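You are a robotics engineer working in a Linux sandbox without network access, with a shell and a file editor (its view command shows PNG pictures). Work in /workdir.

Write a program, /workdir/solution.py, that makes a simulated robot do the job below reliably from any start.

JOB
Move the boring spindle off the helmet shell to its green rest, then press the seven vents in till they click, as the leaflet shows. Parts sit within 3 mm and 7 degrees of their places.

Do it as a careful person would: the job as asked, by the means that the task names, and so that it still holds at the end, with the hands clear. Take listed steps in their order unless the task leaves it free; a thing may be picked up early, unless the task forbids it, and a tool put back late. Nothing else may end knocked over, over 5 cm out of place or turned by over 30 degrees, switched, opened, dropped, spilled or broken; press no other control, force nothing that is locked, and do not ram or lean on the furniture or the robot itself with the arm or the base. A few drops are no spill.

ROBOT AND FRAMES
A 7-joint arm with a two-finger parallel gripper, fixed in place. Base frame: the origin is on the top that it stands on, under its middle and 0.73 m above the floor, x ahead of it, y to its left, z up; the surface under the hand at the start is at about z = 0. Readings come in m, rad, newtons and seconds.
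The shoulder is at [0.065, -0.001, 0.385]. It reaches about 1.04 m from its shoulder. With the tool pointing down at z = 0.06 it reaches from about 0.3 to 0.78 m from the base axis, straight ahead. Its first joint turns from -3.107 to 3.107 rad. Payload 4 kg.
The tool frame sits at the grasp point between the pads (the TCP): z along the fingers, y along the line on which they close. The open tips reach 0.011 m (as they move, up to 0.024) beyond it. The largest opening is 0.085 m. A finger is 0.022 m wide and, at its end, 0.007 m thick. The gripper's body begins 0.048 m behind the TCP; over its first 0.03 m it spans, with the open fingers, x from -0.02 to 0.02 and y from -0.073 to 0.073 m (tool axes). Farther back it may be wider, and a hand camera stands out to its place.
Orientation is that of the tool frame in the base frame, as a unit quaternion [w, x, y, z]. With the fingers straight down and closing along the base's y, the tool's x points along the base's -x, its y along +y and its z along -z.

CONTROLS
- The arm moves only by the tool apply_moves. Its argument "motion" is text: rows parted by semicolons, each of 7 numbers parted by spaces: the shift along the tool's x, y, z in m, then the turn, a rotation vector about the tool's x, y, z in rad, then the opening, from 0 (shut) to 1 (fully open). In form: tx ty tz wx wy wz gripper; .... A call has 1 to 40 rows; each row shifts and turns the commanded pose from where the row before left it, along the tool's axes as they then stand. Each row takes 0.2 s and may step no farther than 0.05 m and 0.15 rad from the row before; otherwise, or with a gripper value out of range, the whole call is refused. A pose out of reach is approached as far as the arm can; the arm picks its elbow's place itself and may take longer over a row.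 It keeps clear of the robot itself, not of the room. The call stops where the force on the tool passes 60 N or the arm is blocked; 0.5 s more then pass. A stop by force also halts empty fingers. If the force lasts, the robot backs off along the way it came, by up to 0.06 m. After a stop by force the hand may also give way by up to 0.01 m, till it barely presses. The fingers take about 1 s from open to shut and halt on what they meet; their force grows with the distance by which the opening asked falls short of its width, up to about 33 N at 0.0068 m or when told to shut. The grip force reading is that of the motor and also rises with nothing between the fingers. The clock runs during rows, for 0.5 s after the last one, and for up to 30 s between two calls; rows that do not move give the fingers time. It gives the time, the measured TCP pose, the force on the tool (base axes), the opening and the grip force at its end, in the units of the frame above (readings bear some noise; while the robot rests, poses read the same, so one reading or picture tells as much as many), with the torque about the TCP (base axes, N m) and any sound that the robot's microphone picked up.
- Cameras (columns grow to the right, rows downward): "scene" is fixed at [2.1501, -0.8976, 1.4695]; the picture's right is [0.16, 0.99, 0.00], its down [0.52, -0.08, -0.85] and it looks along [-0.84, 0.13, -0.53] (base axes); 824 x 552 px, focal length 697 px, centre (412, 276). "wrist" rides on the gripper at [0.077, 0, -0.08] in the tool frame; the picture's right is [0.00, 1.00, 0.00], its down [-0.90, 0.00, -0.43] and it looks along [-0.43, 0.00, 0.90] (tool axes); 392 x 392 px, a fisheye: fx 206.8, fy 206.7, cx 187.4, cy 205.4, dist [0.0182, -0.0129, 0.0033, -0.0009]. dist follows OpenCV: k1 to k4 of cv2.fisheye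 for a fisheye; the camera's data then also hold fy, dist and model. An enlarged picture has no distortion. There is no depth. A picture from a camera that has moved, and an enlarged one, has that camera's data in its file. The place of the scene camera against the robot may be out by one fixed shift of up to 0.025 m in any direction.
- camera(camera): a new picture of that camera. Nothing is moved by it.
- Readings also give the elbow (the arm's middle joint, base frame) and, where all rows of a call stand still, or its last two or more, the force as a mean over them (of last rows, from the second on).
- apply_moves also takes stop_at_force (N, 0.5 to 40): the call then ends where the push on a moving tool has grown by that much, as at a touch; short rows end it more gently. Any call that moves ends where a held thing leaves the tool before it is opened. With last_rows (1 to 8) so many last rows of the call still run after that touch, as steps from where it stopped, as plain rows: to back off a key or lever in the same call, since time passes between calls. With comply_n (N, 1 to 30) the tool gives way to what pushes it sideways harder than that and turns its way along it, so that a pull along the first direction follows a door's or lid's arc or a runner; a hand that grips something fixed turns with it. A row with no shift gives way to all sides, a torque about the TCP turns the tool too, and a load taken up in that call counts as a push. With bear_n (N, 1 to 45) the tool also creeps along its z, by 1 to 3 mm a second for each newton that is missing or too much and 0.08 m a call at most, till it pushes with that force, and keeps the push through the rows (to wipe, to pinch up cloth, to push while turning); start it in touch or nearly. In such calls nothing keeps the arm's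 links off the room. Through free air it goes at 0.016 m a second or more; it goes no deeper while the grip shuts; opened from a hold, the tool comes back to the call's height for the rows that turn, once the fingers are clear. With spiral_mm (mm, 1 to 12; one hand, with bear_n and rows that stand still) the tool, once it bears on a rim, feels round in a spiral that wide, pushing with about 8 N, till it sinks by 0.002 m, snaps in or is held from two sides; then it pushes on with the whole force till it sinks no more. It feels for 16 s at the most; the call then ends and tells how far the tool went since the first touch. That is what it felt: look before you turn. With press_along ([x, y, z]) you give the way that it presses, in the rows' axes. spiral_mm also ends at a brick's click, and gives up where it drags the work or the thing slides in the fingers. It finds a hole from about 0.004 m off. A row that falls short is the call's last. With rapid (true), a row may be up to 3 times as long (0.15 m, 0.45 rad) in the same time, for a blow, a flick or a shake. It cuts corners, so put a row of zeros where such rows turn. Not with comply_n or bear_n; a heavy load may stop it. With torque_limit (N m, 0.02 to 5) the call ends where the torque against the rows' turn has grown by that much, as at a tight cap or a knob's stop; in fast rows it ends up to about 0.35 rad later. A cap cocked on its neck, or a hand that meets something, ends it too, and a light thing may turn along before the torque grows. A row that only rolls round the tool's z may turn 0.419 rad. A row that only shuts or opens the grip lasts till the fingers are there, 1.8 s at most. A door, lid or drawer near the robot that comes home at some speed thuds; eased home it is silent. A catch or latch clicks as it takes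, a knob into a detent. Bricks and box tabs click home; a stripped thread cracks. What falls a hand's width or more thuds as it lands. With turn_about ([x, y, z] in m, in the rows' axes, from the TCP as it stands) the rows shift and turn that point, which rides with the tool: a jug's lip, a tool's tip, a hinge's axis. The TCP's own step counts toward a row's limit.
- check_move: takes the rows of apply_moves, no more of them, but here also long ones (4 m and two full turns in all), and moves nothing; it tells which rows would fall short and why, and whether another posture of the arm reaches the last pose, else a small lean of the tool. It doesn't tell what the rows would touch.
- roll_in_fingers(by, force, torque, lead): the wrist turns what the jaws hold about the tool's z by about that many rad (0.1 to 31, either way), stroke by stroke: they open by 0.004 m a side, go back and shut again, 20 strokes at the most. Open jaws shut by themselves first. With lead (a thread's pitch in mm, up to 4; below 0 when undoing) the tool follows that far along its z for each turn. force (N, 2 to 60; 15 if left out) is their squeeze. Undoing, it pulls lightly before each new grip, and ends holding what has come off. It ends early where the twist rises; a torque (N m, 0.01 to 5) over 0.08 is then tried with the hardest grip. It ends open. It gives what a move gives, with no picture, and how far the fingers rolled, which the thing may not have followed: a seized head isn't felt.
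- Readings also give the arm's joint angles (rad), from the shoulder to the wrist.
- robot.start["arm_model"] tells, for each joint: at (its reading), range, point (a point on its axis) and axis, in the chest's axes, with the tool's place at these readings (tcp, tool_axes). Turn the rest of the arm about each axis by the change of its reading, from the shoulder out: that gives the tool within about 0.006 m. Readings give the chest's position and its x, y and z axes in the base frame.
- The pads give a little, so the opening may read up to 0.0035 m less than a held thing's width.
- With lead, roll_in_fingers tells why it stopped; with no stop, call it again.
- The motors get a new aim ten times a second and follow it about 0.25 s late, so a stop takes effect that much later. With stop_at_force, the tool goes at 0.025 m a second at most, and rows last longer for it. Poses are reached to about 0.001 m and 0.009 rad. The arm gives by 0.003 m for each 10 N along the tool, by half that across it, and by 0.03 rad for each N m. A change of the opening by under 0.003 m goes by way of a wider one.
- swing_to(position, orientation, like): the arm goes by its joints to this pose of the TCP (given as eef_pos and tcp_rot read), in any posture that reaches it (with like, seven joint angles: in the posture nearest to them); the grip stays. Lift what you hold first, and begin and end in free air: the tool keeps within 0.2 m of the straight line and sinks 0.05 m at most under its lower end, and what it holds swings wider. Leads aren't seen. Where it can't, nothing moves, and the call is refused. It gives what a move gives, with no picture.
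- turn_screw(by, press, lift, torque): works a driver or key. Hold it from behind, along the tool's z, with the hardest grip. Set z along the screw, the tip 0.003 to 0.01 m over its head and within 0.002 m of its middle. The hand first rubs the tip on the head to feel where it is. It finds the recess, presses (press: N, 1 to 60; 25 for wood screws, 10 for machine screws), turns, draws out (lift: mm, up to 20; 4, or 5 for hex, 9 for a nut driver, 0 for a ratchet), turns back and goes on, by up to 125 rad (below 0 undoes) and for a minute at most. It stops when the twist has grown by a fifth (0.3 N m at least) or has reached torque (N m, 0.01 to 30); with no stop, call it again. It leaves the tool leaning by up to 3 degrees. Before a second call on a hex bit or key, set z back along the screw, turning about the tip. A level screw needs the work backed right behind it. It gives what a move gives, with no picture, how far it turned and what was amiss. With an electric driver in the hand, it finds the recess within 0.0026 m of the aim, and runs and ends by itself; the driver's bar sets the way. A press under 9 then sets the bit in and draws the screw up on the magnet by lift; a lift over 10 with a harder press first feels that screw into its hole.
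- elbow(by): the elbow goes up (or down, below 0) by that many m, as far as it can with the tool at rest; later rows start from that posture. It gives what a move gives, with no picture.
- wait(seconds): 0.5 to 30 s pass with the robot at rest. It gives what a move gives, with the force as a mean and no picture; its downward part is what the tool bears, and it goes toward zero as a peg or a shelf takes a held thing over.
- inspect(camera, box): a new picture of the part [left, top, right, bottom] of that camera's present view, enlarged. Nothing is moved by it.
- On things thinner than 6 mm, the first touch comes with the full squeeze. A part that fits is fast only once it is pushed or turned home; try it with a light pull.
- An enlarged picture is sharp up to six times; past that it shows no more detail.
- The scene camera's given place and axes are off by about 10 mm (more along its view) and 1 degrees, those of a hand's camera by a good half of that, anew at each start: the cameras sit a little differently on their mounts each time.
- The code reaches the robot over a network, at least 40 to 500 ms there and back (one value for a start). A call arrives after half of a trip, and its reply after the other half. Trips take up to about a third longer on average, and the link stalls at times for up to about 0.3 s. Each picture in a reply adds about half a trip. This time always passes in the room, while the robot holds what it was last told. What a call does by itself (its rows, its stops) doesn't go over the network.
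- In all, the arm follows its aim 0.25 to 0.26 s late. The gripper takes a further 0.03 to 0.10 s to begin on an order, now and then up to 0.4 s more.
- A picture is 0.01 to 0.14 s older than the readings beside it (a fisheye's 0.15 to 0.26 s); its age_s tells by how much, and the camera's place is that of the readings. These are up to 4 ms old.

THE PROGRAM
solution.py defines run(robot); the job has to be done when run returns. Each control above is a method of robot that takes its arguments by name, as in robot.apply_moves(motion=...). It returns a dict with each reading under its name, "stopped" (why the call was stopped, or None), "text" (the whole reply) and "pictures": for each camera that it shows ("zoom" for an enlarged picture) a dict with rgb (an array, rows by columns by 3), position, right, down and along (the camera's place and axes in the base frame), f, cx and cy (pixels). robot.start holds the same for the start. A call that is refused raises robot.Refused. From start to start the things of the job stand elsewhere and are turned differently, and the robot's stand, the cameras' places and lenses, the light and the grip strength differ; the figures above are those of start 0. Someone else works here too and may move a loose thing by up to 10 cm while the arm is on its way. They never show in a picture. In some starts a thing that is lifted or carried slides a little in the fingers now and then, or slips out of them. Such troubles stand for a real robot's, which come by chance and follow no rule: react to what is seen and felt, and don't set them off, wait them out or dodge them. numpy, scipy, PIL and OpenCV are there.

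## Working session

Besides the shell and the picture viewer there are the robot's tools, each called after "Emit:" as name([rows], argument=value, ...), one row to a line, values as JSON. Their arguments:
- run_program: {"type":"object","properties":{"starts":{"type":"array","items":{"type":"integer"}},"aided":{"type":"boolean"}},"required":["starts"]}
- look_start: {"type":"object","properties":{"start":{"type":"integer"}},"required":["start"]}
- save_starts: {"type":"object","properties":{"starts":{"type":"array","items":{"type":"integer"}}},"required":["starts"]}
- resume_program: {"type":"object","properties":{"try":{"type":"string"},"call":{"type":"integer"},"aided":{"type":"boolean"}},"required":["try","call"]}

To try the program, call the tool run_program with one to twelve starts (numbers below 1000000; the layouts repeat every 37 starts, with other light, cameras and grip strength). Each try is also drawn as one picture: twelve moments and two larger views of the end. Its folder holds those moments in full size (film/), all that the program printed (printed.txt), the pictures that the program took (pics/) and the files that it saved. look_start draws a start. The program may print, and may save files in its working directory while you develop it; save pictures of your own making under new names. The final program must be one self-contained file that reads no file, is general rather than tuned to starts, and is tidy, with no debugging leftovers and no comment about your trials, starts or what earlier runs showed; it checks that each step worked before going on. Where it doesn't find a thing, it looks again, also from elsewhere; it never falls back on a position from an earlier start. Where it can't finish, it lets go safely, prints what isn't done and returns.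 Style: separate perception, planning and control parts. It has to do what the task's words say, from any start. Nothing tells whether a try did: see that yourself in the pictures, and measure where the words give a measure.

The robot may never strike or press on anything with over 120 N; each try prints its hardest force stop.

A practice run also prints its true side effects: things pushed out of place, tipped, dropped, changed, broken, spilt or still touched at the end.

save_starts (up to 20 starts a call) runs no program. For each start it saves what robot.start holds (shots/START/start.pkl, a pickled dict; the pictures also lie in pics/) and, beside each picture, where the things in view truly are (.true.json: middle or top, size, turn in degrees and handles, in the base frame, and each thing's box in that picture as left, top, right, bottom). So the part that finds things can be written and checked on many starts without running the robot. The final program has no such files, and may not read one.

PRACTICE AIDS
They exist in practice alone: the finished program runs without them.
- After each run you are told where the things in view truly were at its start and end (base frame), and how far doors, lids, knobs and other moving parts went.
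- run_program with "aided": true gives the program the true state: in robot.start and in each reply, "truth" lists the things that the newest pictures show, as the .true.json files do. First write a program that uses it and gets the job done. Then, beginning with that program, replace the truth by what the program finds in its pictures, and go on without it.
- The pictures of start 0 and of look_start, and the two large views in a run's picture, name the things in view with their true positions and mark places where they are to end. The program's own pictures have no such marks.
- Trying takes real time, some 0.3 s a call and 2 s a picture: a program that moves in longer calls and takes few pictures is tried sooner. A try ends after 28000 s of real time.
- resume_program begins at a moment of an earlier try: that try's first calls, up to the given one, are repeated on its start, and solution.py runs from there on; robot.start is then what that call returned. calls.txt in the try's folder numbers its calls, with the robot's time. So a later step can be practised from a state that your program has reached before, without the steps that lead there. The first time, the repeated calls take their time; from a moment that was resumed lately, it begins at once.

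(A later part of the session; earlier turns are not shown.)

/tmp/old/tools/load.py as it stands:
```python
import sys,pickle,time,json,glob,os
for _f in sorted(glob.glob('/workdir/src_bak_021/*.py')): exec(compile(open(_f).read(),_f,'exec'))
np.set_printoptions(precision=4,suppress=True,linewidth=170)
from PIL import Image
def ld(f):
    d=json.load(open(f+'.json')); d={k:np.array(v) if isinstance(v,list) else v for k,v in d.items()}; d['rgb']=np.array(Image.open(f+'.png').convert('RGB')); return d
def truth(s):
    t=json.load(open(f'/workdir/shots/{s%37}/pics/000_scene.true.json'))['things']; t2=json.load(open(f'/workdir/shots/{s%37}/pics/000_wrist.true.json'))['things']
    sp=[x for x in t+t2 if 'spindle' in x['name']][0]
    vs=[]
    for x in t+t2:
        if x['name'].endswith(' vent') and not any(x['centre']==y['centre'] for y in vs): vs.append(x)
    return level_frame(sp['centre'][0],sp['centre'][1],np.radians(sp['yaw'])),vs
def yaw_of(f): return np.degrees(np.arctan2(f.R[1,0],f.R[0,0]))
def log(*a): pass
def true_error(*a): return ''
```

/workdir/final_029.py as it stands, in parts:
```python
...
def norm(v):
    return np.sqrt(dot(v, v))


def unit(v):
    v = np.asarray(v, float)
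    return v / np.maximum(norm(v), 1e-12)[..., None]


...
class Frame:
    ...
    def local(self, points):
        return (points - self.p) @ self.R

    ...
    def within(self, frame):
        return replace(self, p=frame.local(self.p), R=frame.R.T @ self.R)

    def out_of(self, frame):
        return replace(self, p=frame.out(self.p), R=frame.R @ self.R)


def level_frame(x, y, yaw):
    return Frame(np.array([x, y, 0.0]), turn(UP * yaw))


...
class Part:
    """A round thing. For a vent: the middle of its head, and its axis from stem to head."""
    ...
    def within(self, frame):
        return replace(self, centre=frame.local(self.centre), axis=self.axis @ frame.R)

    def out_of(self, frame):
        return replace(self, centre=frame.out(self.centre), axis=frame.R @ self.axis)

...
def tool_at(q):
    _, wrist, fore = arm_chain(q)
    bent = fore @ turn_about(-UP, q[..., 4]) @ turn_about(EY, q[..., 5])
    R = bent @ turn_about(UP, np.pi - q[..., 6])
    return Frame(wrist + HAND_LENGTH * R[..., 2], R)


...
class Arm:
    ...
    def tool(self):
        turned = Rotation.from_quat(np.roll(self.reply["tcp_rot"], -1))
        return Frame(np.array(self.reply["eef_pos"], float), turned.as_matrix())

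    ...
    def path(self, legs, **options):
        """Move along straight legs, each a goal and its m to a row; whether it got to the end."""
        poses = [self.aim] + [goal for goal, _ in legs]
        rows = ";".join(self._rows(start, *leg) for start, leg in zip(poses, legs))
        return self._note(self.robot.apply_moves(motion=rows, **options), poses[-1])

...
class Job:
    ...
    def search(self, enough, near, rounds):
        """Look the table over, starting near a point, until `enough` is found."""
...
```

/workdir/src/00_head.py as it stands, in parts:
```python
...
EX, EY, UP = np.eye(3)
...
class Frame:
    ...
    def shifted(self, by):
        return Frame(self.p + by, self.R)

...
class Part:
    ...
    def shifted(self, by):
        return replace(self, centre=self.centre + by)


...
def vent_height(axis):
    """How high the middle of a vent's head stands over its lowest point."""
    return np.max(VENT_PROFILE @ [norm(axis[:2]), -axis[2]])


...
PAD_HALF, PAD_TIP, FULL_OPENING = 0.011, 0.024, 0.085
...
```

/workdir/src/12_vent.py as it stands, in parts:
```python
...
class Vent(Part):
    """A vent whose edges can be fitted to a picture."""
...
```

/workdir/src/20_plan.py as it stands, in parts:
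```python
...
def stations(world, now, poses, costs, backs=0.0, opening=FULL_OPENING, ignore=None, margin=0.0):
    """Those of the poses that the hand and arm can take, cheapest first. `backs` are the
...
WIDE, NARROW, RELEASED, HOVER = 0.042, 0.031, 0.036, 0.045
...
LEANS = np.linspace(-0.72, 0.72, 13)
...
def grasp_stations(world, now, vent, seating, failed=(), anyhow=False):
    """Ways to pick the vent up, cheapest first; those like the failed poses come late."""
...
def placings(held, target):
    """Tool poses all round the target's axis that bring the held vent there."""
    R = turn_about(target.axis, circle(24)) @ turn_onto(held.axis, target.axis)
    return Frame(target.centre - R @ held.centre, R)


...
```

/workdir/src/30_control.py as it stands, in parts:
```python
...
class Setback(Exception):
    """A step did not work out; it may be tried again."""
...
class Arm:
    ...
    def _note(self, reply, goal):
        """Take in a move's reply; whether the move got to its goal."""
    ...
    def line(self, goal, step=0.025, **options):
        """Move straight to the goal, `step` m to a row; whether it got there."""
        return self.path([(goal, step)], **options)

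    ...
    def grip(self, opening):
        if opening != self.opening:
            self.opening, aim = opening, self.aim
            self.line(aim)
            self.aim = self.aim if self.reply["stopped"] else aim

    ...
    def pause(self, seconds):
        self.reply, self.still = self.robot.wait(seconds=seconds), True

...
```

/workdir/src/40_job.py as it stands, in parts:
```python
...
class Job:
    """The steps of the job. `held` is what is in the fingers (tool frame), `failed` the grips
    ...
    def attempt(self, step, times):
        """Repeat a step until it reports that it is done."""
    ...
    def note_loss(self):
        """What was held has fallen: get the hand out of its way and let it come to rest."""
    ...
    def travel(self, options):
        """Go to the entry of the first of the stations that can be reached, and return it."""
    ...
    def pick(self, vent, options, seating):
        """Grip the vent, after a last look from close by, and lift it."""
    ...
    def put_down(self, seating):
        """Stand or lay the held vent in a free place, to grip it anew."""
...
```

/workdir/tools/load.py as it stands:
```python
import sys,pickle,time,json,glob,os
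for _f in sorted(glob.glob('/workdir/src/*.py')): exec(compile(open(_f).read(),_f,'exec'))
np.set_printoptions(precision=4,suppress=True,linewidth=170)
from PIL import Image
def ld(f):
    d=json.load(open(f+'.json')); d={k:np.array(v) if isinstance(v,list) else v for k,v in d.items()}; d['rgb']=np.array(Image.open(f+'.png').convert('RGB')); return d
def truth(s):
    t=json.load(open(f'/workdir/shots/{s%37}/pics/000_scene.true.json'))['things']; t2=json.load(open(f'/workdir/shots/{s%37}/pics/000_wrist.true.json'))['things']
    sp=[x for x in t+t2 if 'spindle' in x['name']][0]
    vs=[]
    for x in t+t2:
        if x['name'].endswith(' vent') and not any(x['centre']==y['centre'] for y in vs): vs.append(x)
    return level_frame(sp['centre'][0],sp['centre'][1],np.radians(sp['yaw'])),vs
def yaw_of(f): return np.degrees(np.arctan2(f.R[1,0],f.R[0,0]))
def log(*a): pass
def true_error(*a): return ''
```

View /workdir/view/a.png

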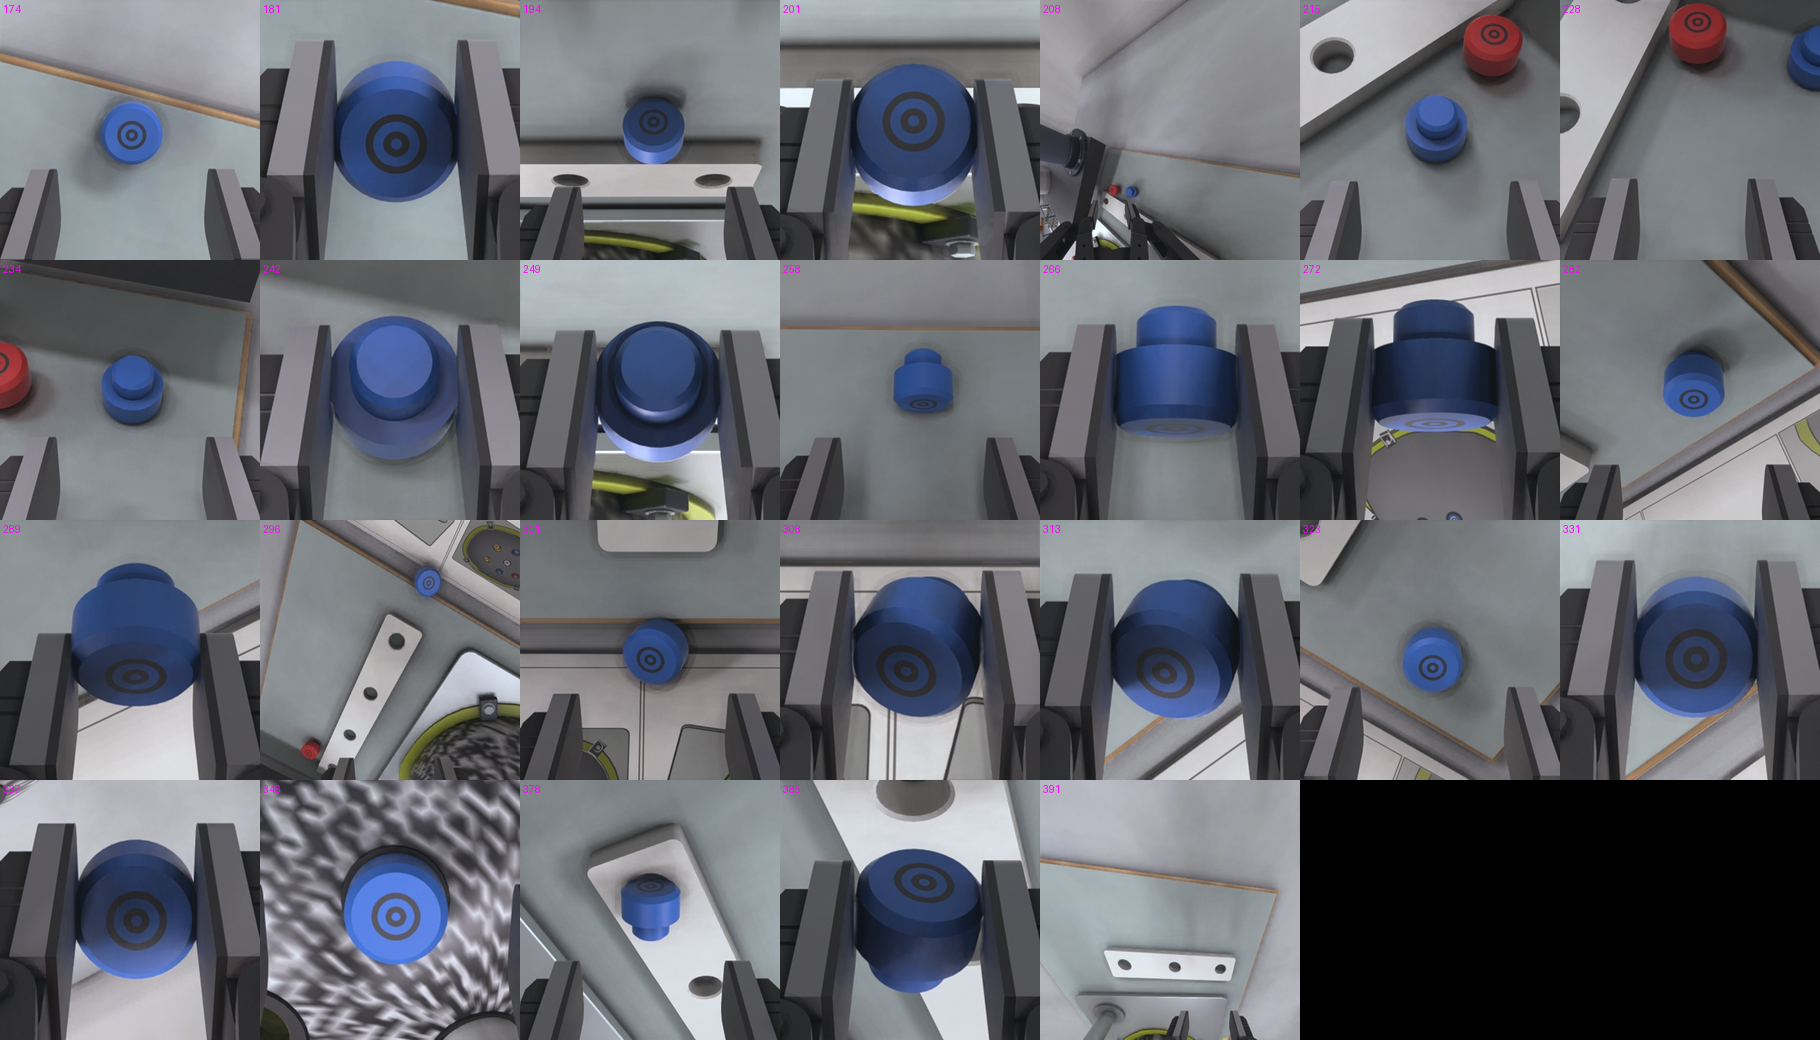

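```bash
cd /workdir; python -c "import mujoco" 2>&1; cat > solution.py <<'E'
import numpy as np
def run(robot):
    s = robot.start
    print(s["text"][:700])
    for k in range(26):
        r = robot.camera(camera="scene" if k % 2 else "wrist")
        things = [t for t in r.get("truth", []) if "vent" in str(t.get("name")) and ("yellow" in t["name"] or "blue" in t["name"])]
        print(k, r.get("time_s"), [(t["name"][:3], t.get("middle")) for t in things], r["text"].partition("heard")[2][:40])
E
python - <<'E'
import json,glob
f=glob.glob('/workdir/shots/*/pics/*.true.json')[0]; print(open(f).read()[:500])
E
```

```text
{"time_s": 0.0, "things": [{"name": "boring spindle", "centre": [0.264, 0.327, 0.242], "size": [0.044, 0.044, 0.154], "yaw": 0.0, "tilt": 0, "foot_top_z": [0.165, 0.319], "box": [216, -22, 304, 57]}, {"name": "red vent", "centre": [0.237, 0.126, 0.012], "size": [0.024, 0.024, 0.022], "yaw": 166.0, "tilt": 90, "foot_top_z": [-0.005, 0.029], "box": [132, 45, 144, 56]}, {"name": "blue vent", "centre": [0.451, 0.092, 0.011], "size": [0.024, 0.024, 0.022], "yaw": 23.0, "tilt": 180, "foot_top_z": [0.0
```

Emit:
resume_program(try="029_start101", call=138, aided=true)

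```text
start 101: the program ran to its end; ended at 289 s after 26 calls; force stops 0; side effects: vent3 on the floor; picture: runs/030_start101/film.png
truly, at the start (base frame, m): boring spindle middle [0.453, 0.01, 0.242], turned -45.0 degrees; red vent middle [0.195, 0.133, 0.021], turned 84.0 degrees; blue vent middle [0.425, -0.295, 0.011], turned 58.0 degrees; yellow vent middle [0.152, 0.17, 0.021], turned 43.0 degrees; yellow vent middle [0.533, -0.353, 0.012], turned 107.0 degrees; blue vent middle [0.33, 0.165, 0.022], turned 22.0 degrees; red vent middle [0.739, -0.081, 0.021], turned 21.0 degrees; white vent middle [0.266, 0.263, 0.021], turned 142.0 degrees; helmet shell jig middle [0.478, -0.014, 0.095], turned -45.0 degrees; shell vent kit board middle [0.462, -0.005, 0.011], turned -45.0 degrees
truly, at the end (base frame, m): boring spindle middle [0.649, -0.065, 0.206], turned -45.0 degrees; blue vent middle [0.425, -0.295, 0.011], turned 58.0 degrees; yellow vent middle [0.39, 0.027, 0.168], turned 50.0 degrees; red vent middle [0.739, -0.081, 0.021], turned 21.0 degrees; white vent middle [0.453, 0.01, 0.183], turned -31.0 degrees; shell vent kit board middle [0.462, -0.005, 0.011], turned -45.0 degrees; helmet shell jig middle [0.478, -0.014, 0.095], turned -45.0 degrees
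time_s: 281.6
eef_pos: [0.5326, -0.317, 0.074]
tcp_rot: [0.258, 0.458, 0.807, 0.27]
contact_force: [0.0, 0.0, -1.4]
ft_torque: [0.01, -0.03, 0.01]
gripper_width: 0.0001
grip_force: 24.3
joint angles: [-1.052, 1.058, -0.143, 1.77, -1.47, 0.609, -1.808]
elbow: [0.2353, -0.3218, 0.5949]
chest position: [-0.0001, 0.0, 0.3849]
chest axes: [[1.0, -0.0001, 0.0], [0.0001, 1.0, 0.0], [0.0, 0.0, 1.0]]
stopped: the held thing left the tool; the commanded pose is now the measured one
0 None [('blu', None), ('yel', None), ('yel', None)] 
1 None [('blu', None), ('yel', None), ('yel', None)] 
2 None [('blu', None), ('yel', None), ('yel', None)] 
3 None [('blu', None), ('yel', None)] 
4 None [('blu', None), ('yel', None)] 
5 None [('blu', None), ('yel', None)] 
6 None [('blu', None), ('yel', None)] 
7 None [('blu', None), ('yel', None)] 
8 None [('blu', None), ('yel', None)] 
9 None [('blu', None), ('yel', None)] 
10 None [('blu', None), ('yel', None)] 
11 None [('blu', None), ('yel', None)] 
12 None [('blu', None), ('yel', None)] 
13 None [('blu', None), ('yel', None)] 
14 None [('blu', None), ('yel', None)] 
15 None [('blu', None), ('yel', None)] 
16 None [('blu', None), ('yel', None)] 
17 None [('blu', None), ('yel', None)] 
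18 None [('blu', None), ('yel', None)] 
19 None [('blu', None), ('yel', None)] 
20 None [('blu', None), ('yel', None)] 
21 None [('blu', None), ('yel', None)] 
22 None [('blu', None), ('yel', None)] 
23 None [('blu', None), ('yel', None)] 
24 None [('blu', None), ('yel', None)] 
25 None [('blu', None), ('yel', None)]
```

```bash
cd /workdir; cat > solution.py <<'E'
import numpy as np
def run(robot):
    s = robot.start
    print(s["eef_pos"], s["stopped"])
    last = set()
    for k in range(22):
        r = robot.camera(camera="scene" if k % 3 else "wrist")
        things = {(t["name"][:3], tuple(t["centre"]), t["tilt"], t["yaw"]) for t in r.get("truth", []) if "vent" in t["name"] and ("yellow" in t["name"] or "blue" in t["name"])}
        print(k, things - last, r["text"].partition("heard")[2][:40]); last |= things
E
```

```text
(no output)
```

Emit:
resume_program(try="029_start101", call=138, aided=true)

```text
start 101: the program ran to its end; ended at 290 s after 22 calls; force stops 0; side effects: vent3 is still touched; picture: runs/031_start101/film.png
truly, at the start (base frame, m): boring spindle middle [0.453, 0.01, 0.242], turned -45.0 degrees; red vent middle [0.195, 0.133, 0.021], turned 84.0 degrees; blue vent middle [0.425, -0.295, 0.011], turned 58.0 degrees; yellow vent middle [0.152, 0.17, 0.021], turned 43.0 degrees; yellow vent middle [0.533, -0.353, 0.012], turned 107.0 degrees; blue vent middle [0.33, 0.165, 0.022], turned 22.0 degrees; red vent middle [0.739, -0.081, 0.021], turned 21.0 degrees; white vent middle [0.266, 0.263, 0.021], turned 142.0 degrees; helmet shell jig middle [0.478, -0.014, 0.095], turned -45.0 degrees; shell vent kit board middle [0.462, -0.005, 0.011], turned -45.0 degrees
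truly, at the end (base frame, m): boring spindle middle [0.649, -0.065, 0.206], turned -45.0 degrees; red vent middle [0.195, 0.133, 0.021], turned 84.0 degrees; blue vent middle [0.425, -0.295, 0.011], turned 58.0 degrees; yellow vent middle [0.39, 0.027, 0.168], turned 50.0 degrees; yellow vent middle [0.557, -0.318, 0.067], turned -135.0 degrees; red vent middle [0.739, -0.081, 0.021], turned 21.0 degrees; white vent middle [0.453, 0.01, 0.183], turned -31.0 degrees; shell vent kit board middle [0.462, -0.005, 0.011], turned -45.0 degrees; helmet shell jig middle [0.478, -0.014, 0.095], turned -45.0 degrees
[0.5377, -0.3147, 0.0795] None
0 {('yel', (0.557, -0.318, 0.067), 62, -135.0), ('blu', (0.425, -0.295, 0.011), 180, 58.0), ('yel', (0.39, 0.027, 0.168), 27, 50.0)} 
1 set() 
2 set() 
3 set() 
4 set() 
5 set() 
6 set() 
7 set() 
8 set() 
9 set() 
10 set() 
11 set() 
12 set() 
13 set() 
14 set() 
15 set() 
16 set() 
17 set() 
18 set() 
19 set() 
20 set() 
21 set()
```

Emit:
resume_program(try="029_start102", call=342, aided=true)

```text
start 102: the program ran to its end; ended at 665 s after 22 calls; force stops 0; side effects: none; picture: runs/032_start102/film.png
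truly, at the start (base frame, m): boring spindle middle [0.263, 0.327, 0.242], turned 0.0 degrees; red vent middle [-0.004, 0.234, 0.021], turned 159.0 degrees; blue vent middle [0.644, 0.402, 0.021], turned -75.0 degrees; yellow vent middle [0.005, 0.458, 0.021], turned 167.0 degrees; yellow vent middle [0.591, 0.245, 0.021], turned 3.0 degrees; blue vent middle [-0.013, 0.399, 0.022], turned 90.0 degrees; red vent middle [0.343, 0.142, 0.011], turned 39.0 degrees; white vent middle [-0.014, 0.312, 0.021], turned -85.0 degrees; helmet shell jig middle [0.297, 0.328, 0.095], turned 0.0 degrees; shell vent kit board middle [0.28, 0.323, 0.011], turned 0.0 degrees
truly, at the end (base frame, m): boring spindle middle [0.455, 0.413, 0.206], turned 0.0 degrees; blue vent middle [0.552, 0.328, 0.033], turned -153.0 degrees; red vent middle [0.343, 0.142, 0.011], turned 39.0 degrees; white vent middle [0.263, 0.327, 0.183], turned -133.0 degrees; shell vent kit board middle [0.28, 0.323, 0.011], turned 0.0 degrees; helmet shell jig middle [0.298, 0.328, 0.095], turned 0.0 degrees
[0.5399, 0.2175, 0.0911] None
0 {('blu', (0.552, 0.328, 0.033), 0, -153.0), ('yel', (0.207, 0.295, 0.169), 27, -118.0)} 
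1 set() 
2 set() 
3 set() 
4 set() 
5 set() 
6 set() 
7 set() 
8 set() 
9 set() 
10 set() 
11 set() 
12 set() 
13 set() 
14 set() 
15 set() 
16 set() 
17 set() 
18 set() 
19 set() 
20 set() 
21 set()
```

```bash
cd /workdir; cp final_029.py solution.py; grep -l "Stopped" runs/*/printed.txt | while read f; do echo "$f $(grep Stopped $f | cut -c1-90)"; done; cat > tools/slips.py <<'E'
exec(open('/workdir/tools/load.py').read())
import re
out=[]; nruns=0; carries=0
for d in sorted(glob.glob('runs/0[0-9][0-9]_start*')):
    if not os.path.exists(d+'/log.txt') or int(d[5:8])<int(sys.argv[1]) or int(d[5:8]) in (27,28): continue
    L=open(d+'/log.txt').read().splitlines(); want=None; last=None
    cal=[l for l in L if l.startswith('calibrated')]
    if not cal: continue
    nruns+=1
    p=np.array(re.search(r'\[(.*?)\]',cal[-1])[1].split(),float); jig=level_frame(p[0],p[1],np.radians(float(cal[-1].split(']')[1].split()[0])))
    prev=here=None; held=None; t=0
    for l in L:
        m=re.match(r'   move \[(.*?)\] miss \[(.*?)\].* q \[(.*?)\] t ([\d.]+)(.*)',l)
        if m:
            q=np.array(m[3].split(','),float); tool=tool_at(q); goal=np.array(m[1].split(),float); tool.p=goal+np.array(m[2].split(),float)/1000
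            if 'left the tool' in m[5] and held is not None and last:
                v=held.out_of(tool).within(jig); way=jig.local(goal)-jig.local(here.p)
                want=dict(run=d[5:],t=float(m[4]),at=v.centre,axis=v.axis,way=unit(way),length=norm(way),col=last)
            here=tool
        if l.startswith('pick spindle'): last=None
        m=re.match(r'in hand [\d.]+ \[(.*?)\] \[(.*?)\]',l)
        if m: held=Part(np.array(m[1].split(),float),np.array(m[2].split(),float))
        m=re.match(r'pick (white|yellow|blue|red) \[(.*?)\] \[(.*?)\] cost ([\d.]+) held \[(.*?)\] \[(.*?)\]',l)
        if m:
            last=m[1]; held=Part(np.array(m[5].split(),float),np.array(m[6].split(),float))
            if want:
                want.update(end=jig.local(np.array(m[2].split(),float)),endz=float(m[3].split()[2])); out.append(want); want=None
    if want: want.update(end=None,endz=None); out.append(want)
np.set_printoptions(precision=2,suppress=True)
for o in sorted(out,key=lambda o:o['at'][2]): print(o['run'],'%4.0f'%o['t'],'at',o['at'],'axis',o['axis'].round(1),'way',o['way'].round(1),'->', 'LOST' if o['end'] is None else (o['end'][:2],round(o['endz'],1),'d %.2f'%norm((o['end']-o['at'])[:2])))
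print(len(out),nruns)
E
python tools/slips.py 12
```

```text
runs/011_start10/printed.txt Stopped, as no free way to go. Not done: blue vent, blue vent, red vent, red vent.
runs/011_start2/printed.txt Stopped, as the spindle is not where it stood. Not done: spindle to its rest, white vent, 
runs/011_start3/printed.txt Stopped, as no free way to go. Not done: blue vent, blue vent, red vent, red vent.
runs/011_start5/printed.txt Stopped, as no yellow vent was found where it can be gripped. Not done: yellow vent, blue 
runs/015_start27/printed.txt Stopped, as the jig with the spindle and the rest was not found. Not done: spindle to its 
runs/016_start2/printed.txt Stopped, as no blue vent was found where it can be gripped. Not done: blue vent, red vent,
runs/016_start27/printed.txt Stopped, as no yellow vent was found where it can be gripped. Not done: yellow vent, blue 
runs/019_start20/printed.txt Stopped, as the grip on the vent failed. Not done: white vent, yellow vent, yellow vent, b
runs/019_start6/printed.txt Stopped, as there was no free way to go. Not done: red vent.
runs/020_start26/printed.txt Stopped, as the grip on the vent failed. Not done: yellow vent, blue vent, blue vent, red 
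runs/022_start51/printed.txt Stopped, as there was no free way to go. Not done: white vent, yellow vent, yellow vent, b
runs/027_start87/printed.txt Stopped, as no white vent was found. Not done: white vent, yellow vent, yellow vent, blue 
runs/028_start87/printed.txt Stopped, as no yellow vent was found. Not done: yellow vent, blue vent, blue vent, red ven
runs/029_start101/printed.txt Stopped, as no yellow vent was found. Not done: yellow vent, blue vent, blue vent, red ven
runs/029_start102/printed.txt Stopped, as no blue vent was found. Not done: blue vent, red vent, red vent.
020_start26  976 at [-0.23  0.1   0.04] axis [-0.  0.  1.] way [-0.9 -0.1  0.4] -> (array([-0.23,  0.1 ]), 1.0, 'd 0.00')
023_start70  405 at [-0.06 -0.23  0.04] axis [ 0.3  0.  -0.9] way [-1.  -0.2  0.1] -> (array([ 0.21, -0.24]), 0.0, 'd 0.27')
018_start27  523 at [ 0.18 -0.21  0.04] axis [-0.  1.  0.] way [-0.  0.  1.] -> (array([ 0.2 , -0.27]), -1.0, 'd 0.07')
020_start29  200 at [ 0.32 -0.17  0.04] axis [-0.  0.  1.] way [-0.  0.  1.] -> (array([-0.32,  0.14]), 1.0, 'd 0.71')
026_start95  542 at [-0.09 -0.21  0.05] axis [0.1 0.2 1. ] way [ 0. -0.  1.] -> (array([-0.19, -0.28]), 0.0, 'd 0.12')
018_start27  485 at [-0.3   0.11  0.05] axis [ 0.7 -0.7  0. ] way [-0.5  0.8 -0.2] -> (array([ 0.2 , -0.24]), -1.0, 'd 0.60')
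021_start43  534 at [-0.32  0.08  0.05] axis [ 0. -0.  1.] way [ 0. -0.  1.] -> (array([-0.32,  0.07]), 1.0, 'd 0.01')
023_start61  616 at [-0.32  0.12  0.05] axis [-0. -0.  1.] way [0. 0. 1.] -> (array([-0.32,  0.14]), -0.0, 'd 0.03')
023_start71  139 at [-0.28 -0.03  0.05] axis [ 0. -0.  1.] way [-0. -0.  1.] -> (array([-0.28, -0.03]), 1.0, 'd 0.00')
020_start25  147 at [-0.19  0.08  0.06] axis [0.2 0.  1. ] way [ 0. -0.  1.] -> (array([-0.2 ,  0.08]), 1.0, 'd 0.00')
026_start92  382 at [ 0.21 -0.18  0.06] axis [-0.6  0.2  0.7] way [-0.5 -0.8 -0.4] -> (array([ 0.22, -0.14]), -0.0, 'd 0.04')
018_start10  384 at [0.16 0.27 0.06] axis [-0.2  0.4 -0.9] way [-0.6 -0.5 -0.6] -> (array([0.1, 0.3]), 0.5, 'd 0.07')
018_start27  564 at [ 0.15 -0.14  0.07] axis [-0.7  0.7 -0.1] way [-0.3  0.9  0.2] -> (array([ 0.19, -0.15]), 0.5, 'd 0.04')
026_start95  214 at [ 0.12 -0.14  0.07] axis [ 0.3 -0.   1. ] way [-0.9  0.3  0.2] -> (array([ 0.11, -0.12]), 1.0, 'd 0.02')
016_start2  605 at [ 0.17 -0.26  0.07] axis [-0.  0.  1.] way [-0. -0.  1.] -> (array([ 0.12, -0.27]), -1.0, 'd 0.06')
026_start92  614 at [-0.27 -0.07  0.07] axis [0.6 0.  0.8] way [ 0.2  1.  -0. ] -> (array([-0.31, -0.11]), 1.0, 'd 0.06')
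019_start6  416 at [ 0.32 -0.11  0.07] axis [-0.6  0.7 -0.3] way [0. 0. 1.] -> (array([ 0.33, -0.08]), -1.0, 'd 0.03')
020_start34  139 at [-0.27  0.08  0.07] axis [-0.1  0.   1. ] way [0.1 1.  0.2] -> (array([-0.27,  0.01]), 1.0, 'd 0.07')
019_start6  706 at [-0.21  0.06  0.08] axis [ 0.  -0.9  0.5] way [-0.6  0.8 -0. ] -> (array([-0.18,  0.05]), 0.5, 'd 0.03')
020_start35  358 at [-0.21 -0.01  0.08] axis [-0.3  0.1  1. ] way [-0.2  1.  -0.1] -> (array([-0.18, -0.06]), 0.0, 'd 0.06')
026_start86  367 at [ 0.06 -0.17  0.08] axis [ 0.  -0.9  0.4] way [0.4 0.6 0.7] -> (array([ 0.07, -0.18]), 1.0, 'd 0.01')
016_start27  276 at [ 0.18 -0.24  0.08] axis [-0.4  0.5  0.8] way [-0.8 -0.1 -0.6] -> LOST
016_start27  237 at [ 0.2  -0.31  0.09] axis [-1.  -0.   0.3] way [-0.7 -0.7  0.2] -> (array([ 0.26, -0.18]), 0.5, 'd 0.15')
025_start73  848 at [ 0.16 -0.08  0.09] axis [-0.9  0.3 -0.2] way [-0.5 -0.7 -0.4] -> (array([ 0.14, -0.06]), -1.0, 'd 0.03')
017_start10  199 at [ 0.2  -0.05  0.1 ] axis [ 0.7 -0.5  0.5] way [ 0.3 -0.6 -0.8] -> (array([ 0.15, -0.2 ]), 1.0, 'd 0.15')
025_start75  466 at [ 0.19 -0.09  0.1 ] axis [0.2 0.3 0.9] way [0.8 0.5 0.3] -> (array([ 0.15, -0.21]), -1.0, 'd 0.12')
021_start43  560 at [-0.24  0.08  0.11] axis [-0.1  0.   1. ] way [ 0.9 -0.1  0.5] -> (array([-0.31,  0.08]), 1.0, 'd 0.07')
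020_start6  620 at [-0.24  0.09  0.12] axis [-0.2  0.   1. ] way [ 0.8 -0.   0.6] -> (array([-0.3 ,  0.08]), 1.0, 'd 0.06')
025_start73  192 at [-0.13  0.16  0.13] axis [0.2 0.  1. ] way [0.6 0.4 0.7] -> (array([-0.22,  0.16]), -0.6, 'd 0.09')
021_start63  181 at [ 0.2  -0.1   0.13] axis [-0.  -0.3  1. ] way [-0.8 -0.3  0.5] -> (array([-0.23,  0.1 ]), 1.0, 'd 0.47')
020_start32  277 at [-0.12 -0.19  0.14] axis [ 0. -0.  1.] way [0.6 0.1 0.8] -> (array([0.29, 0.07]), 1.0, 'd 0.49')
018_start27  281 at [-0.08  0.15  0.14] axis [-0.  0.  1.] way [0.9 0.1 0.4] -> (array([-0.18,  0.15]), 1.0, 'd 0.10')
020_start34  307 at [ 0.17 -0.07  0.15] axis [ 0.1 -0.5  0.9] way [-0.9 -0.2  0.4] -> (array([-0.18, -0.21]), 1.0, 'd 0.37')
016_start2  646 at [ 0.18 -0.29  0.15] axis [ 0.4 -0.9  0. ] way [ 0.2  0.3 -0.9] -> LOST
018_start27  162 at [-0.12  0.08  0.15] axis [-0.   0.1  1. ] way [ 0.8 -0.1  0.6] -> (array([-0.18,  0.03]), -0.0, 'd 0.08')
020_start25  273 at [-0.16  0.07  0.15] axis [-0.3  0.1  0.9] way [0.2 0.1 1. ] -> (array([-0.19,  0.08]), 0.3, 'd 0.03')
020_start6  656 at [-0.13  0.14  0.17] axis [-0.   0.3  0.9] way [0.8 0.3 0.6] -> (array([-0.19,  0.06]), 0.5, 'd 0.10')
020_start25  242 at [-0.11  0.06  0.17] axis [-0.3  0.2  0.9] way [ 0.8 -0.2  0.6] -> (array([-0.17,  0.07]), 1.0, 'd 0.06')
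019_start6  265 at [0.01 0.11 0.19] axis [-0.1  0.2  1. ] way [-0.6 -0.3  0.7] -> (array([0.11, 0.17]), 1.0, 'd 0.11')
026_start93  444 at [ 0.14 -0.08  0.19] axis [0.1 0.5 0.9] way [-0. -0.  1.] -> (array([ 0.15, -0.23]), -1.0, 'd 0.15')
018_start2  292 at [ 0.14 -0.01  0.19] axis [ 0.1 -0.6  0.8] way [-0.9  0.3  0.2] -> (array([-0.28, -0.02]), -0.0, 'd 0.43')
019_start17  170 at [0.25 0.   0.2 ] axis [-0.2  0.   1. ] way [-0.5 -0.5  0.7] -> (array([-0.07,  0.19]), 1.0, 'd 0.37')
020_start30  178 at [-0.06 -0.03  0.22] axis [-0.1 -0.1  1. ] way [0.5 0.7 0.5] -> (array([0.28, 0.14]), 1.0, 'd 0.38')
026_start85  470 at [0.03 0.03 0.23] axis [0.4 0.3 0.9] way [-0.8  0.6  0.2] -> (array([ 0.15, -0.1 ]), 0.0, 'd 0.17')
018_start27  659 at [-0.02  0.04  0.28] axis [-0.  -0.5  0.8] way [-0.6  0.5  0.6] -> (array([-0.29,  0.09]), 1.0, 'd 0.28')
025_start73 1111 at [ 0.08 -0.03  0.33] axis [0.4 0.3 0.9] way [-0.4  0.5  0.8] -> (array([ 0.12, -0.09]), -1.0, 'd 0.08')
46 88
```

```bash
cd /workdir; cat tools/build.py; cat > /tmp/drop.py <<'E'

def drop_trials(self):
    arm, world, jig = self.arm, self.world, self.world.jig
    rng = np.random.default_rng(int(jig.p[0] * 1e6) % 1000)
    seating = np.zeros(len(LEANS))
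    kinds = [("up", UP), ("side_x", EY), ("tilt60", unit([0, 1, 0.58])), ("side_x", -EY), ("tilt30", unit([0, -0.58, 1])), ("side_y", EX), ("down", -UP)]
    count = int(rng.integers(7))
    for trial in range(34):
        try:
            if not self.held:
                if not world.loose: break
                ways = [(v, grasp_stations(world, arm.posture, v, seating)) for v in sorted(world.loose, key=lambda v: norm(v.centre - arm.tool.p))[:3]]
                ways = [w for w in ways if w[1]]
                if not ways: break
                vent, opts = min(ways, key=lambda w: w[1][0].cost + 10 * norm(w[0].centre - arm.tool.p))
                self.pick(vent, opts, seating)
            speed = [0.16, 0.16, 0.05][int(rng.integers(3))]; height = 0.035
            for _ in range(len(kinds)):
                name, axis = kinds[count % len(kinds)]; count += 1
                x0 = 0.36
                target = Part(jig.out([x0, -0.235, height + vent_height(axis)]), jig.R @ axis)
                poses = placings(self.held, target)
                run = -jig.R[:, 0] * speed * 1.2
                ends = stations(world, None, poses.shifted(run), 0 * poses.R[:, 2, 2], -run, WIDE)
                ok = {s.index for s in ends}
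                opts = [s for s in stations(world, arm.posture, poses, 2 + 2 * poses.R[:, 2, 2] + 3 * np.abs(poses.R[:, 2, 1]), 0.0, WIDE) if s.index in ok]
                if opts: break
            else:
                self.put_down(seating); continue
            self.travel(opts)
            if not arm.holding: raise Setback("lost")
            step = -jig.R[:, 0] * speed * 0.2 @ arm.aim.R
            rows = ";".join(" ".join(f"{v:.5f}" for v in (*step, 0, 0, 0, 0 if k < 2 else 0.6)) for k in range(6))
            colour = self.held.colour
            before = [np.array(t["centre"]) for t in self.robot.camera(camera="scene")["truth"] if "vent" in t["name"] and "shell" not in t["name"] and t["centre"][2] < 0.04]
            goal = arm.aim.shifted(6 * arm.aim.R @ step)
            arm.opening = 0.6 * FULL_OPENING
            arm._note(self.robot.apply_moves(motion=rows), goal); self.held = None
            arm.line(arm.aim.shifted(0.1 * UP), 0.04)
            track = []
            for k in range(4):
                r = self.robot.camera(camera="scene")
                new = [t for t in r["truth"] if t["name"] == colour + " vent" and all(norm(np.array(t["centre"]) - b) > 0.003 for b in before) and all(norm(np.array(t["centre"]) - v.centre) > 0.012 for v in world.loose)]
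                track.append((np.round(jig.local(np.array(new[0]["centre"])), 3).tolist(), new[0]["tilt"]) if new else None)
                if k < 3: arm.pause([1, 2, 3][k])
            log("DROP", name, speed, "from", round(x0 - speed * 0.55, 3), -0.235, track)
            if track[-1] and track[-1][0][2] > -0.01:
                world.loose.append(Vent(jig.out(track[-1][0]), UP, colour))
            arm.grip(WIDE)
        except Setback as e:
            log("SETBACK", e)
            if self.held and not arm.holding: self.note_loss()

def probe_do(self):
    self.attempt(self.locate_jig, 2); self.attempt(self.calibrate_camera, 3)
    self.attempt(self.note_vents, 3)
    drop_trials(self)
Job.do = probe_do
E
python tools/build.py /tmp/drop.py; python -c "import solution"; grep -h "^calibrated" runs/026*/log.txt runs/025*/log.txt | cut -c1-50 | head -0; for d in runs/025* runs/026*; do echo $d $(grep -h "^calibrated" $d/log.txt | cut -c1-45); done
```

```text
import glob,sys,re
s=''.join(open(f).read() for f in sorted(glob.glob('/workdir/src/*.py')))
if len(sys.argv)>1 and sys.argv[1]=='final':
    s=''.join(l for l in s.splitlines(True) if not l.rstrip().endswith('#dbg'))
else:
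    s+='''

import pickle, time
np.set_printoptions(precision=4, suppress=True, linewidth=200)
def log(*a):
    with open("log.txt", "a") as f: print(*a, file=f)
    if str(a[0]).startswith(("SETBACK", "calibrated", "resurvey", "put down")): print(*[str(x)[:70] for x in a[:3]], flush=True)
def keep(name, x): pickle.dump((x[0].jig.p, x[0].jig.R, x[1]), open(name + ".pkl", "wb"))
TRUTH = {"all": []}
class Spy:
    def __init__(self, robot): self.__dict__["r"] = robot
    def __getattr__(self, name):
        f = getattr(self.r, name)
        if not callable(f) or name == "Refused": return f
        def call(**k):
            reply = f(**k)
            if reply.get("truth") and name in ("camera", "inspect"): TRUTH["all"] = reply["truth"]
            if "heard" in reply["text"] and name == "wait": log("   heard while waiting", reply["text"].partition("heard")[2][:30])
            return reply
        return call
def true_thing(name): return [(t["centre"], t["yaw"], t["tilt"]) for t in TRUTH["all"] if name in t["name"]]
def true_error(vent, frame=None):
    best = None
    for t in TRUTH["all"]:
        if t["name"].endswith(" vent"):
            a, y = np.radians(t["tilt"]), np.radians(t["yaw"])
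            axis = np.array([np.sin(a) * np.cos(y), np.sin(a) * np.sin(y), np.cos(a)])
            d = vent.centre - 0.0045 * vent.axis - np.array(t["centre"])
            if best is None or norm(d) < best[0]: best = (norm(d), d if frame is None else d @ frame.R, t, axis)
    if best is None: return ""
    return f"| true {best[2]['name'][:3]} err {np.round(best[1] * 1000, 1)} tilt {best[2]['tilt']} (mine {np.degrees(angle(vent.axis, UP)):.0f}) yaw {best[2]['yaw']}"
plain_run = run
def run(robot):
    plain_run(Spy(robot))
'''
    if len(sys.argv)>1: s+=open(sys.argv[1]).read()
open('/workdir/solution.py','w').write(s); print(len(s.splitlines()),'lines')
2432 lines
runs/025_start72 calibrated [ 0.4878 -0.0247 0. ] -44.9565
runs/025_start73 calibrated [0.4177 0.0464 0. ] -44.9620859
runs/025_start74 calibrated [0.263 0.3277 0. ] 0.013160698
runs/025_start75 calibrated [ 0.4872 -0.0247 0. ] -44.9825
runs/025_start76 calibrated [0.3629 0.327 0. ] 0.185796901
runs/025_start77 calibrated [0.2632 0.327 0. ] -0.01116439
runs/025_start78 calibrated [0.3623 0.3282 0. ] -0.04892283
runs/025_start79 calibrated [0.4528 0.0112 0. ] -45.0000096
runs/025_start80 calibrated [0.4527 0.0095 0. ] -45.0075545
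runs/025_start81 calibrated [0.3629 0.3262 0. ] 0.231471171
runs/025_start82 calibrated [0.4529 0.0097 0. ] -44.9206609
runs/025_start83 calibrated [0.452 0.011 0. ] -45.0108471106
runs/026_start84 calibrated [ 0.4871 -0.0256 0. ] -44.9659
runs/026_start85 calibrated [ 0.4884 -0.0254 0. ] -44.6962
runs/026_start86 calibrated [0.4126 0.2778 0. ] 0.395973028
runs/026_start87 calibrated [0.4134 0.277 0. ] 0.017000971
runs/026_start88 calibrated [0.2777 0.487 0. ] -89.8736087
runs/026_start89 calibrated [0.4522 0.0097 0. ] -44.8831686
runs/026_start90 calibrated [0.3624 0.327 0. ] 0.310392258
runs/026_start91 calibrated [0.4524 0.0105 0. ] -44.9686575
runs/026_start92 calibrated [ 0.4882 -0.025 0. ] -44.9630
runs/026_start93 calibrated [0.0952 0.4876 0. ] 45.00256448
runs/026_start94 calibrated [0.2633 0.3271 0. ] 0.008822090
runs/026_start95 calibrated [0.4129 0.3272 0. ] 0.025376262
```

Emit:
run_program(starts=[76,78,81,90,86,95], aided=true)

```text
start 76: the program ran to its end; ended at 1960 s after 977 calls; force stops 0; side effects: none; picture: runs/033_start76/film.png
truly, at the start (base frame, m): boring spindle middle [0.364, 0.327, 0.242], turned 0.0 degrees; red vent middle [0.183, 0.146, 0.011], turned -15.0 degrees; blue vent middle [0.734, 0.216, 0.021], turned 133.0 degrees; yellow vent middle [0.068, 0.395, 0.021], turned 80.0 degrees; yellow vent middle [0.465, 0.145, 0.011], turned 169.0 degrees; blue vent middle [0.085, 0.311, 0.022], turned -93.0 degrees; red vent middle [0.721, 0.292, 0.021], turned -128.0 degrees; white vent middle [0.307, 0.142, 0.011], turned 120.0 degrees; helmet shell jig middle [0.398, 0.328, 0.095], turned 0.0 degrees; shell vent kit board middle [0.38, 0.323, 0.011], turned 0.0 degrees
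truly, at the end (base frame, m): boring spindle middle [0.364, 0.327, 0.242], turned 0.0 degrees; red vent middle [0.669, 0.186, 0.021], turned -43.0 degrees; blue vent middle [0.621, 0.217, 0.021], turned -39.0 degrees; yellow vent middle [0.667, 0.15, 0.011], turned -45.0 degrees; blue vent middle [0.085, 0.311, 0.022], turned -93.0 degrees; red vent middle [0.539, 0.082, 0.011], turned -118.0 degrees; white vent middle [0.672, 0.12, 0.011], turned 44.0 degrees; helmet shell jig middle [0.398, 0.328, 0.095], turned 0.0 degrees; shell vent kit board middle [0.38, 0.323, 0.011], turned 0.0 degrees
calibrated [0.3628 0.327  0.    ] 0.247690004758999
SETBACK what was held slipped out of the fingers
SETBACK the vent has been moved
SETBACK the vent has been moved
SETBACK what was held slipped out of the fingers
SETBACK what was held slipped out of the fingers
Done: the spindle is on its rest and the seven vents have clicked in.

start 78: the program ran to its end; ended at 1838 s after 1062 calls; force stops 0; side effects: vent5 on the floor; picture: runs/033_start78/film.png
truly, at the start (base frame, m): boring spindle middle [0.364, 0.327, 0.242], turned 0.0 degrees; red vent middle [0.167, 0.292, 0.022], turned 127.0 degrees; blue vent middle [0.696, 0.243, 0.021], turned -146.0 degrees; yellow vent middle [0.093, 0.335, 0.021], turned 16.0 degrees; yellow vent middle [0.686, 0.099, 0.011], turned 3.0 degrees; blue vent middle [0.178, 0.169, 0.021], turned 106.0 degrees; red vent middle [0.714, 0.329, 0.021], turned -146.0 degrees; white vent middle [0.164, 0.121, 0.011], turned 48.0 degrees
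truly, at the end (base frame, m): boring spindle middle [0.36, 0.331, 0.243], turned -1.0 degrees; red vent middle [0.167, 0.292, 0.022], turned 127.0 degrees; blue vent middle [0.66, 0.149, 0.012], turned 73.0 degrees; yellow vent middle [0.093, 0.335, 0.021], turned 16.0 degrees; yellow vent middle [0.688, 0.12, 0.011], turned -1.0 degrees; blue vent middle [0.178, 0.169, 0.021], turned 106.0 degrees; red vent middle [0.884, -0.472, -0.719], turned -115.0 degrees; white vent middle [0.164, 0.121, 0.011], turned 48.0 degrees; helmet shell jig middle [0.398, 0.328, 0.095], turned 0.0 degrees; shell vent kit board middle [0.38, 0.323, 0.011], turned 0.0 degrees
calibrated [0.3623 0.3281 0.    ] 0.01126129835519626
SETBACK the grip on the vent failed
Done: the spindle is on its rest and the seven vents have clicked in.

start 81: the program ran to its end; ended at 1624 s after 939 calls; force stops 0; side effects: vent6 on the floor; picture: runs/033_start81/film.png
truly, at the start (base frame, m): boring spindle middle [0.364, 0.327, 0.242], turned 0.0 degrees; red vent middle [0.046, 0.405, 0.021], turned 19.0 degrees; blue vent middle [0.688, 0.138, 0.011], turned 76.0 degrees; yellow vent middle [0.044, 0.451, 0.021], turned 71.0 degrees; yellow vent middle [0.697, 0.262, 0.021], turned 11.0 degrees; blue vent middle [0.332, 0.5, 0.011], turned 39.0 degrees; red vent middle [0.615, 0.125, 0.012], turned 160.0 degrees; white vent middle [0.321, 0.142, 0.011], turned 137.0 degrees; helmet shell jig middle [0.398, 0.328, 0.095], turned 0.0 degrees; shell vent leaflet middle [0.04, 0.595, 0.133], turned 0.0 degrees
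truly, at the end (base frame, m): boring spindle middle [0.364, 0.327, 0.242], turned 0.0 degrees; red vent middle [0.644, 0.058, 0.011], turned 163.0 degrees; blue vent middle [0.76, 0.116, 0.011], turned 77.0 degrees; yellow vent middle [0.044, 0.451, 0.021], turned 71.0 degrees; yellow vent middle [0.486, 0.065, 0.011], turned 109.0 degrees; blue vent middle [0.758, 0.141, 0.012], turned -43.0 degrees; red vent middle [0.622, 0.135, 0.011], turned 118.0 degrees; white vent middle [0.449, -0.989, -0.718], turned -107.0 degrees; helmet shell jig middle [0.398, 0.328, 0.095], turned 0.0 degrees; shell vent kit board middle [0.38, 0.323, 0.011], turned 0.0 degrees
calibrated [0.3631 0.3261 0.    ] 0.022616960797985062
SETBACK the grip on the vent failed
SETBACK the vent has been moved
SETBACK what was held slipped out of the fingers
SETBACK what was held slipped out of the fingers
SETBACK what was held slipped out of the fingers
SETBACK what was held slipped out of the fingers
Done: the spindle is on its rest and the seven vents have clicked in.

start 90: the program ran to its end; ended at 1709 s after 1003 calls; force stops 0; side effects: none; picture: runs/033_start90/film.png
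truly, at the start (base frame, m): boring spindle middle [0.364, 0.327, 0.242], turned 0.0 degrees; red vent middle [0.218, 0.149, 0.011], turned 136.0 degrees; blue vent middle [0.535, 0.544, 0.011], turned 12.0 degrees; yellow vent middle [0.402, 0.495, 0.011], turned -173.0 degrees; yellow vent middle [0.74, 0.255, 0.021], turned -70.0 degrees; blue vent middle [0.096, 0.414, 0.021], turned -99.0 degrees; red vent middle [0.434, 0.144, 0.011], turned -147.0 degrees; white vent middle [0.078, 0.333, 0.021], turned 74.0 degrees
truly, at the end (base frame, m): boring spindle middle [0.364, 0.327, 0.242], turned 0.0 degrees; red vent middle [0.6, -0.004, 0.011], turned -158.0 degrees; blue vent middle [0.535, 0.544, 0.011], turned 12.0 degrees; yellow vent middle [0.627, 0.054, 0.012], turned -155.0 degrees; yellow vent middle [0.741, 0.037, 0.012], turned -11.0 degrees; blue vent middle [0.096, 0.414, 0.021], turned -99.0 degrees; red vent middle [0.644, 0.151, 0.011], turned 64.0 degrees; white vent middle [0.078, 0.333, 0.021], turned 74.0 degrees; helmet shell jig middle [0.398, 0.328, 0.095], turned 0.0 degrees; shell vent kit board middle [0.38, 0.323, 0.011], turned 0.0 degrees
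calibrated [0.3624 0.3271 0.    ] 0.281297675431516
SETBACK the vent has been moved
SETBACK the grip on the vent failed
Done: the spindle is on its rest and the seven vents have clicked in.

start 86: the program ran to its end; ended at 1951 s after 934 calls; force stops 0; side effects: vent1 on the floor; vent5 on the floor; picture: runs/033_start86/film.png
truly, at the start (base frame, m): boring spindle middle [0.413, 0.277, 0.242], turned 0.0 degrees; red vent middle [0.158, 0.076, 0.012], turned 1.0 degrees; blue vent middle [0.536, 0.074, 0.011], turned -102.0 degrees; yellow vent middle [0.199, 0.091, 0.011], turned -9.0 degrees; yellow vent middle [0.457, 0.073, 0.011], turned -82.0 degrees; blue vent middle [0.41, 0.504, 0.011], turned -148.0 degrees; red vent middle [0.694, 0.392, 0.021], turned 85.0 degrees; white vent middle [0.366, 0.098, 0.011], turned 79.0 degrees; helmet shell jig middle [0.447, 0.278, 0.095], turned 0.0 degrees; shell vent kit board middle [0.43, 0.273, 0.011], turned 0.0 degrees
truly, at the end (base frame, m): boring spindle middle [0.413, 0.277, 0.242], turned 0.0 degrees; red vent middle [0.158, 0.076, 0.012], turned 1.0 degrees; blue vent middle [0.755, -0.261, -0.719], turned -4.0 degrees; yellow vent middle [0.712, 0.0, 0.011], turned 132.0 degrees; yellow vent middle [0.759, -0.136, 0.011], turned -153.0 degrees; blue vent middle [0.41, 0.504, 0.011], turned -148.0 degrees; white vent middle [0.695, 0.171, 0.033], turned 103.0 degrees; helmet shell jig middle [0.447, 0.278, 0.095], turned 0.0 degrees; shell vent kit board middle [0.43, 0.273, 0.011], turned 0.0 degrees
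calibrated [0.4125 0.2777 0.    ] 0.3430971878186172
put down [0.5387 0.0685 0.0165] [ 0. -0.  1.]
SETBACK what was held slipped out of the fingers
SETBACK what was held slipped out of the fingers
SETBACK the vent has been moved
SETBACK the vent has been moved
SETBACK what was held slipped out of the fingers
SETBACK what was held slipped out of the fingers
SETBACK what was held slipped out of the fingers
Done: the spindle is on its rest and the seven vents have clicked in.

start 95: the program ran to its end; ended at 1720 s after 951 calls; force stops 0; side effects: none; picture: runs/033_start95/film.png
truly, at the start (base frame, m): boring spindle middle [0.413, 0.327, 0.242], turned 0.0 degrees; red vent middle [0.428, 0.166, 0.021], turned -4.0 degrees; blue vent middle [0.497, 0.172, 0.021], turned 174.0 degrees; yellow vent middle [0.285, 0.165, 0.021], turned 9.0 degrees; yellow vent middle [0.638, 0.17, 0.021], turned -112.0 degrees; blue vent middle [0.152, 0.237, 0.021], turned -14.0 degrees; red vent middle [0.75, 0.352, 0.021], turned 173.0 degrees; white vent middle [0.358, 0.104, 0.011], turned -8.0 degrees
truly, at the end (base frame, m): boring spindle middle [0.413, 0.327, 0.242], turned 0.0 degrees; red vent middle [0.682, 0.014, 0.011], turned -102.0 degrees; blue vent middle [0.72, 0.15, 0.012], turned 163.0 degrees; yellow vent middle [0.642, 0.15, 0.012], turned 154.0 degrees; yellow vent middle [0.497, 0.089, 0.011], turned -92.0 degrees; blue vent middle [0.152, 0.237, 0.021], turned -14.0 degrees; red vent middle [0.75, 0.352, 0.021], turned 173.0 degrees; white vent middle [0.358, 0.104, 0.011], turned -8.0 degrees; helmet shell jig middle [0.447, 0.328, 0.095], turned 0.0 degrees; shell vent kit board middle [0.43, 0.323, 0.011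], turned 0.0 degrees
calibrated [0.4127 0.3272 0.    ] 0.06351673416619623
put down [0.5379 0.1173 0.0165] [ 0. -0.  1.]
put down [0.5629 0.1174 0.0165] [-0.  0.  1.]
put down [0.5379 0.1173 0.0165] [ 0. -0.  1.]
put down [0.5629 0.1174 0.0165] [ 0. -0.  1.]
put down [0.5379 0.1173 0.0165] [ 0. -0.  1.]
SETBACK the vent has been moved
SETBACK the grip on the vent failed
Done: the spindle is on its rest and the seven vents have clicked in.
```

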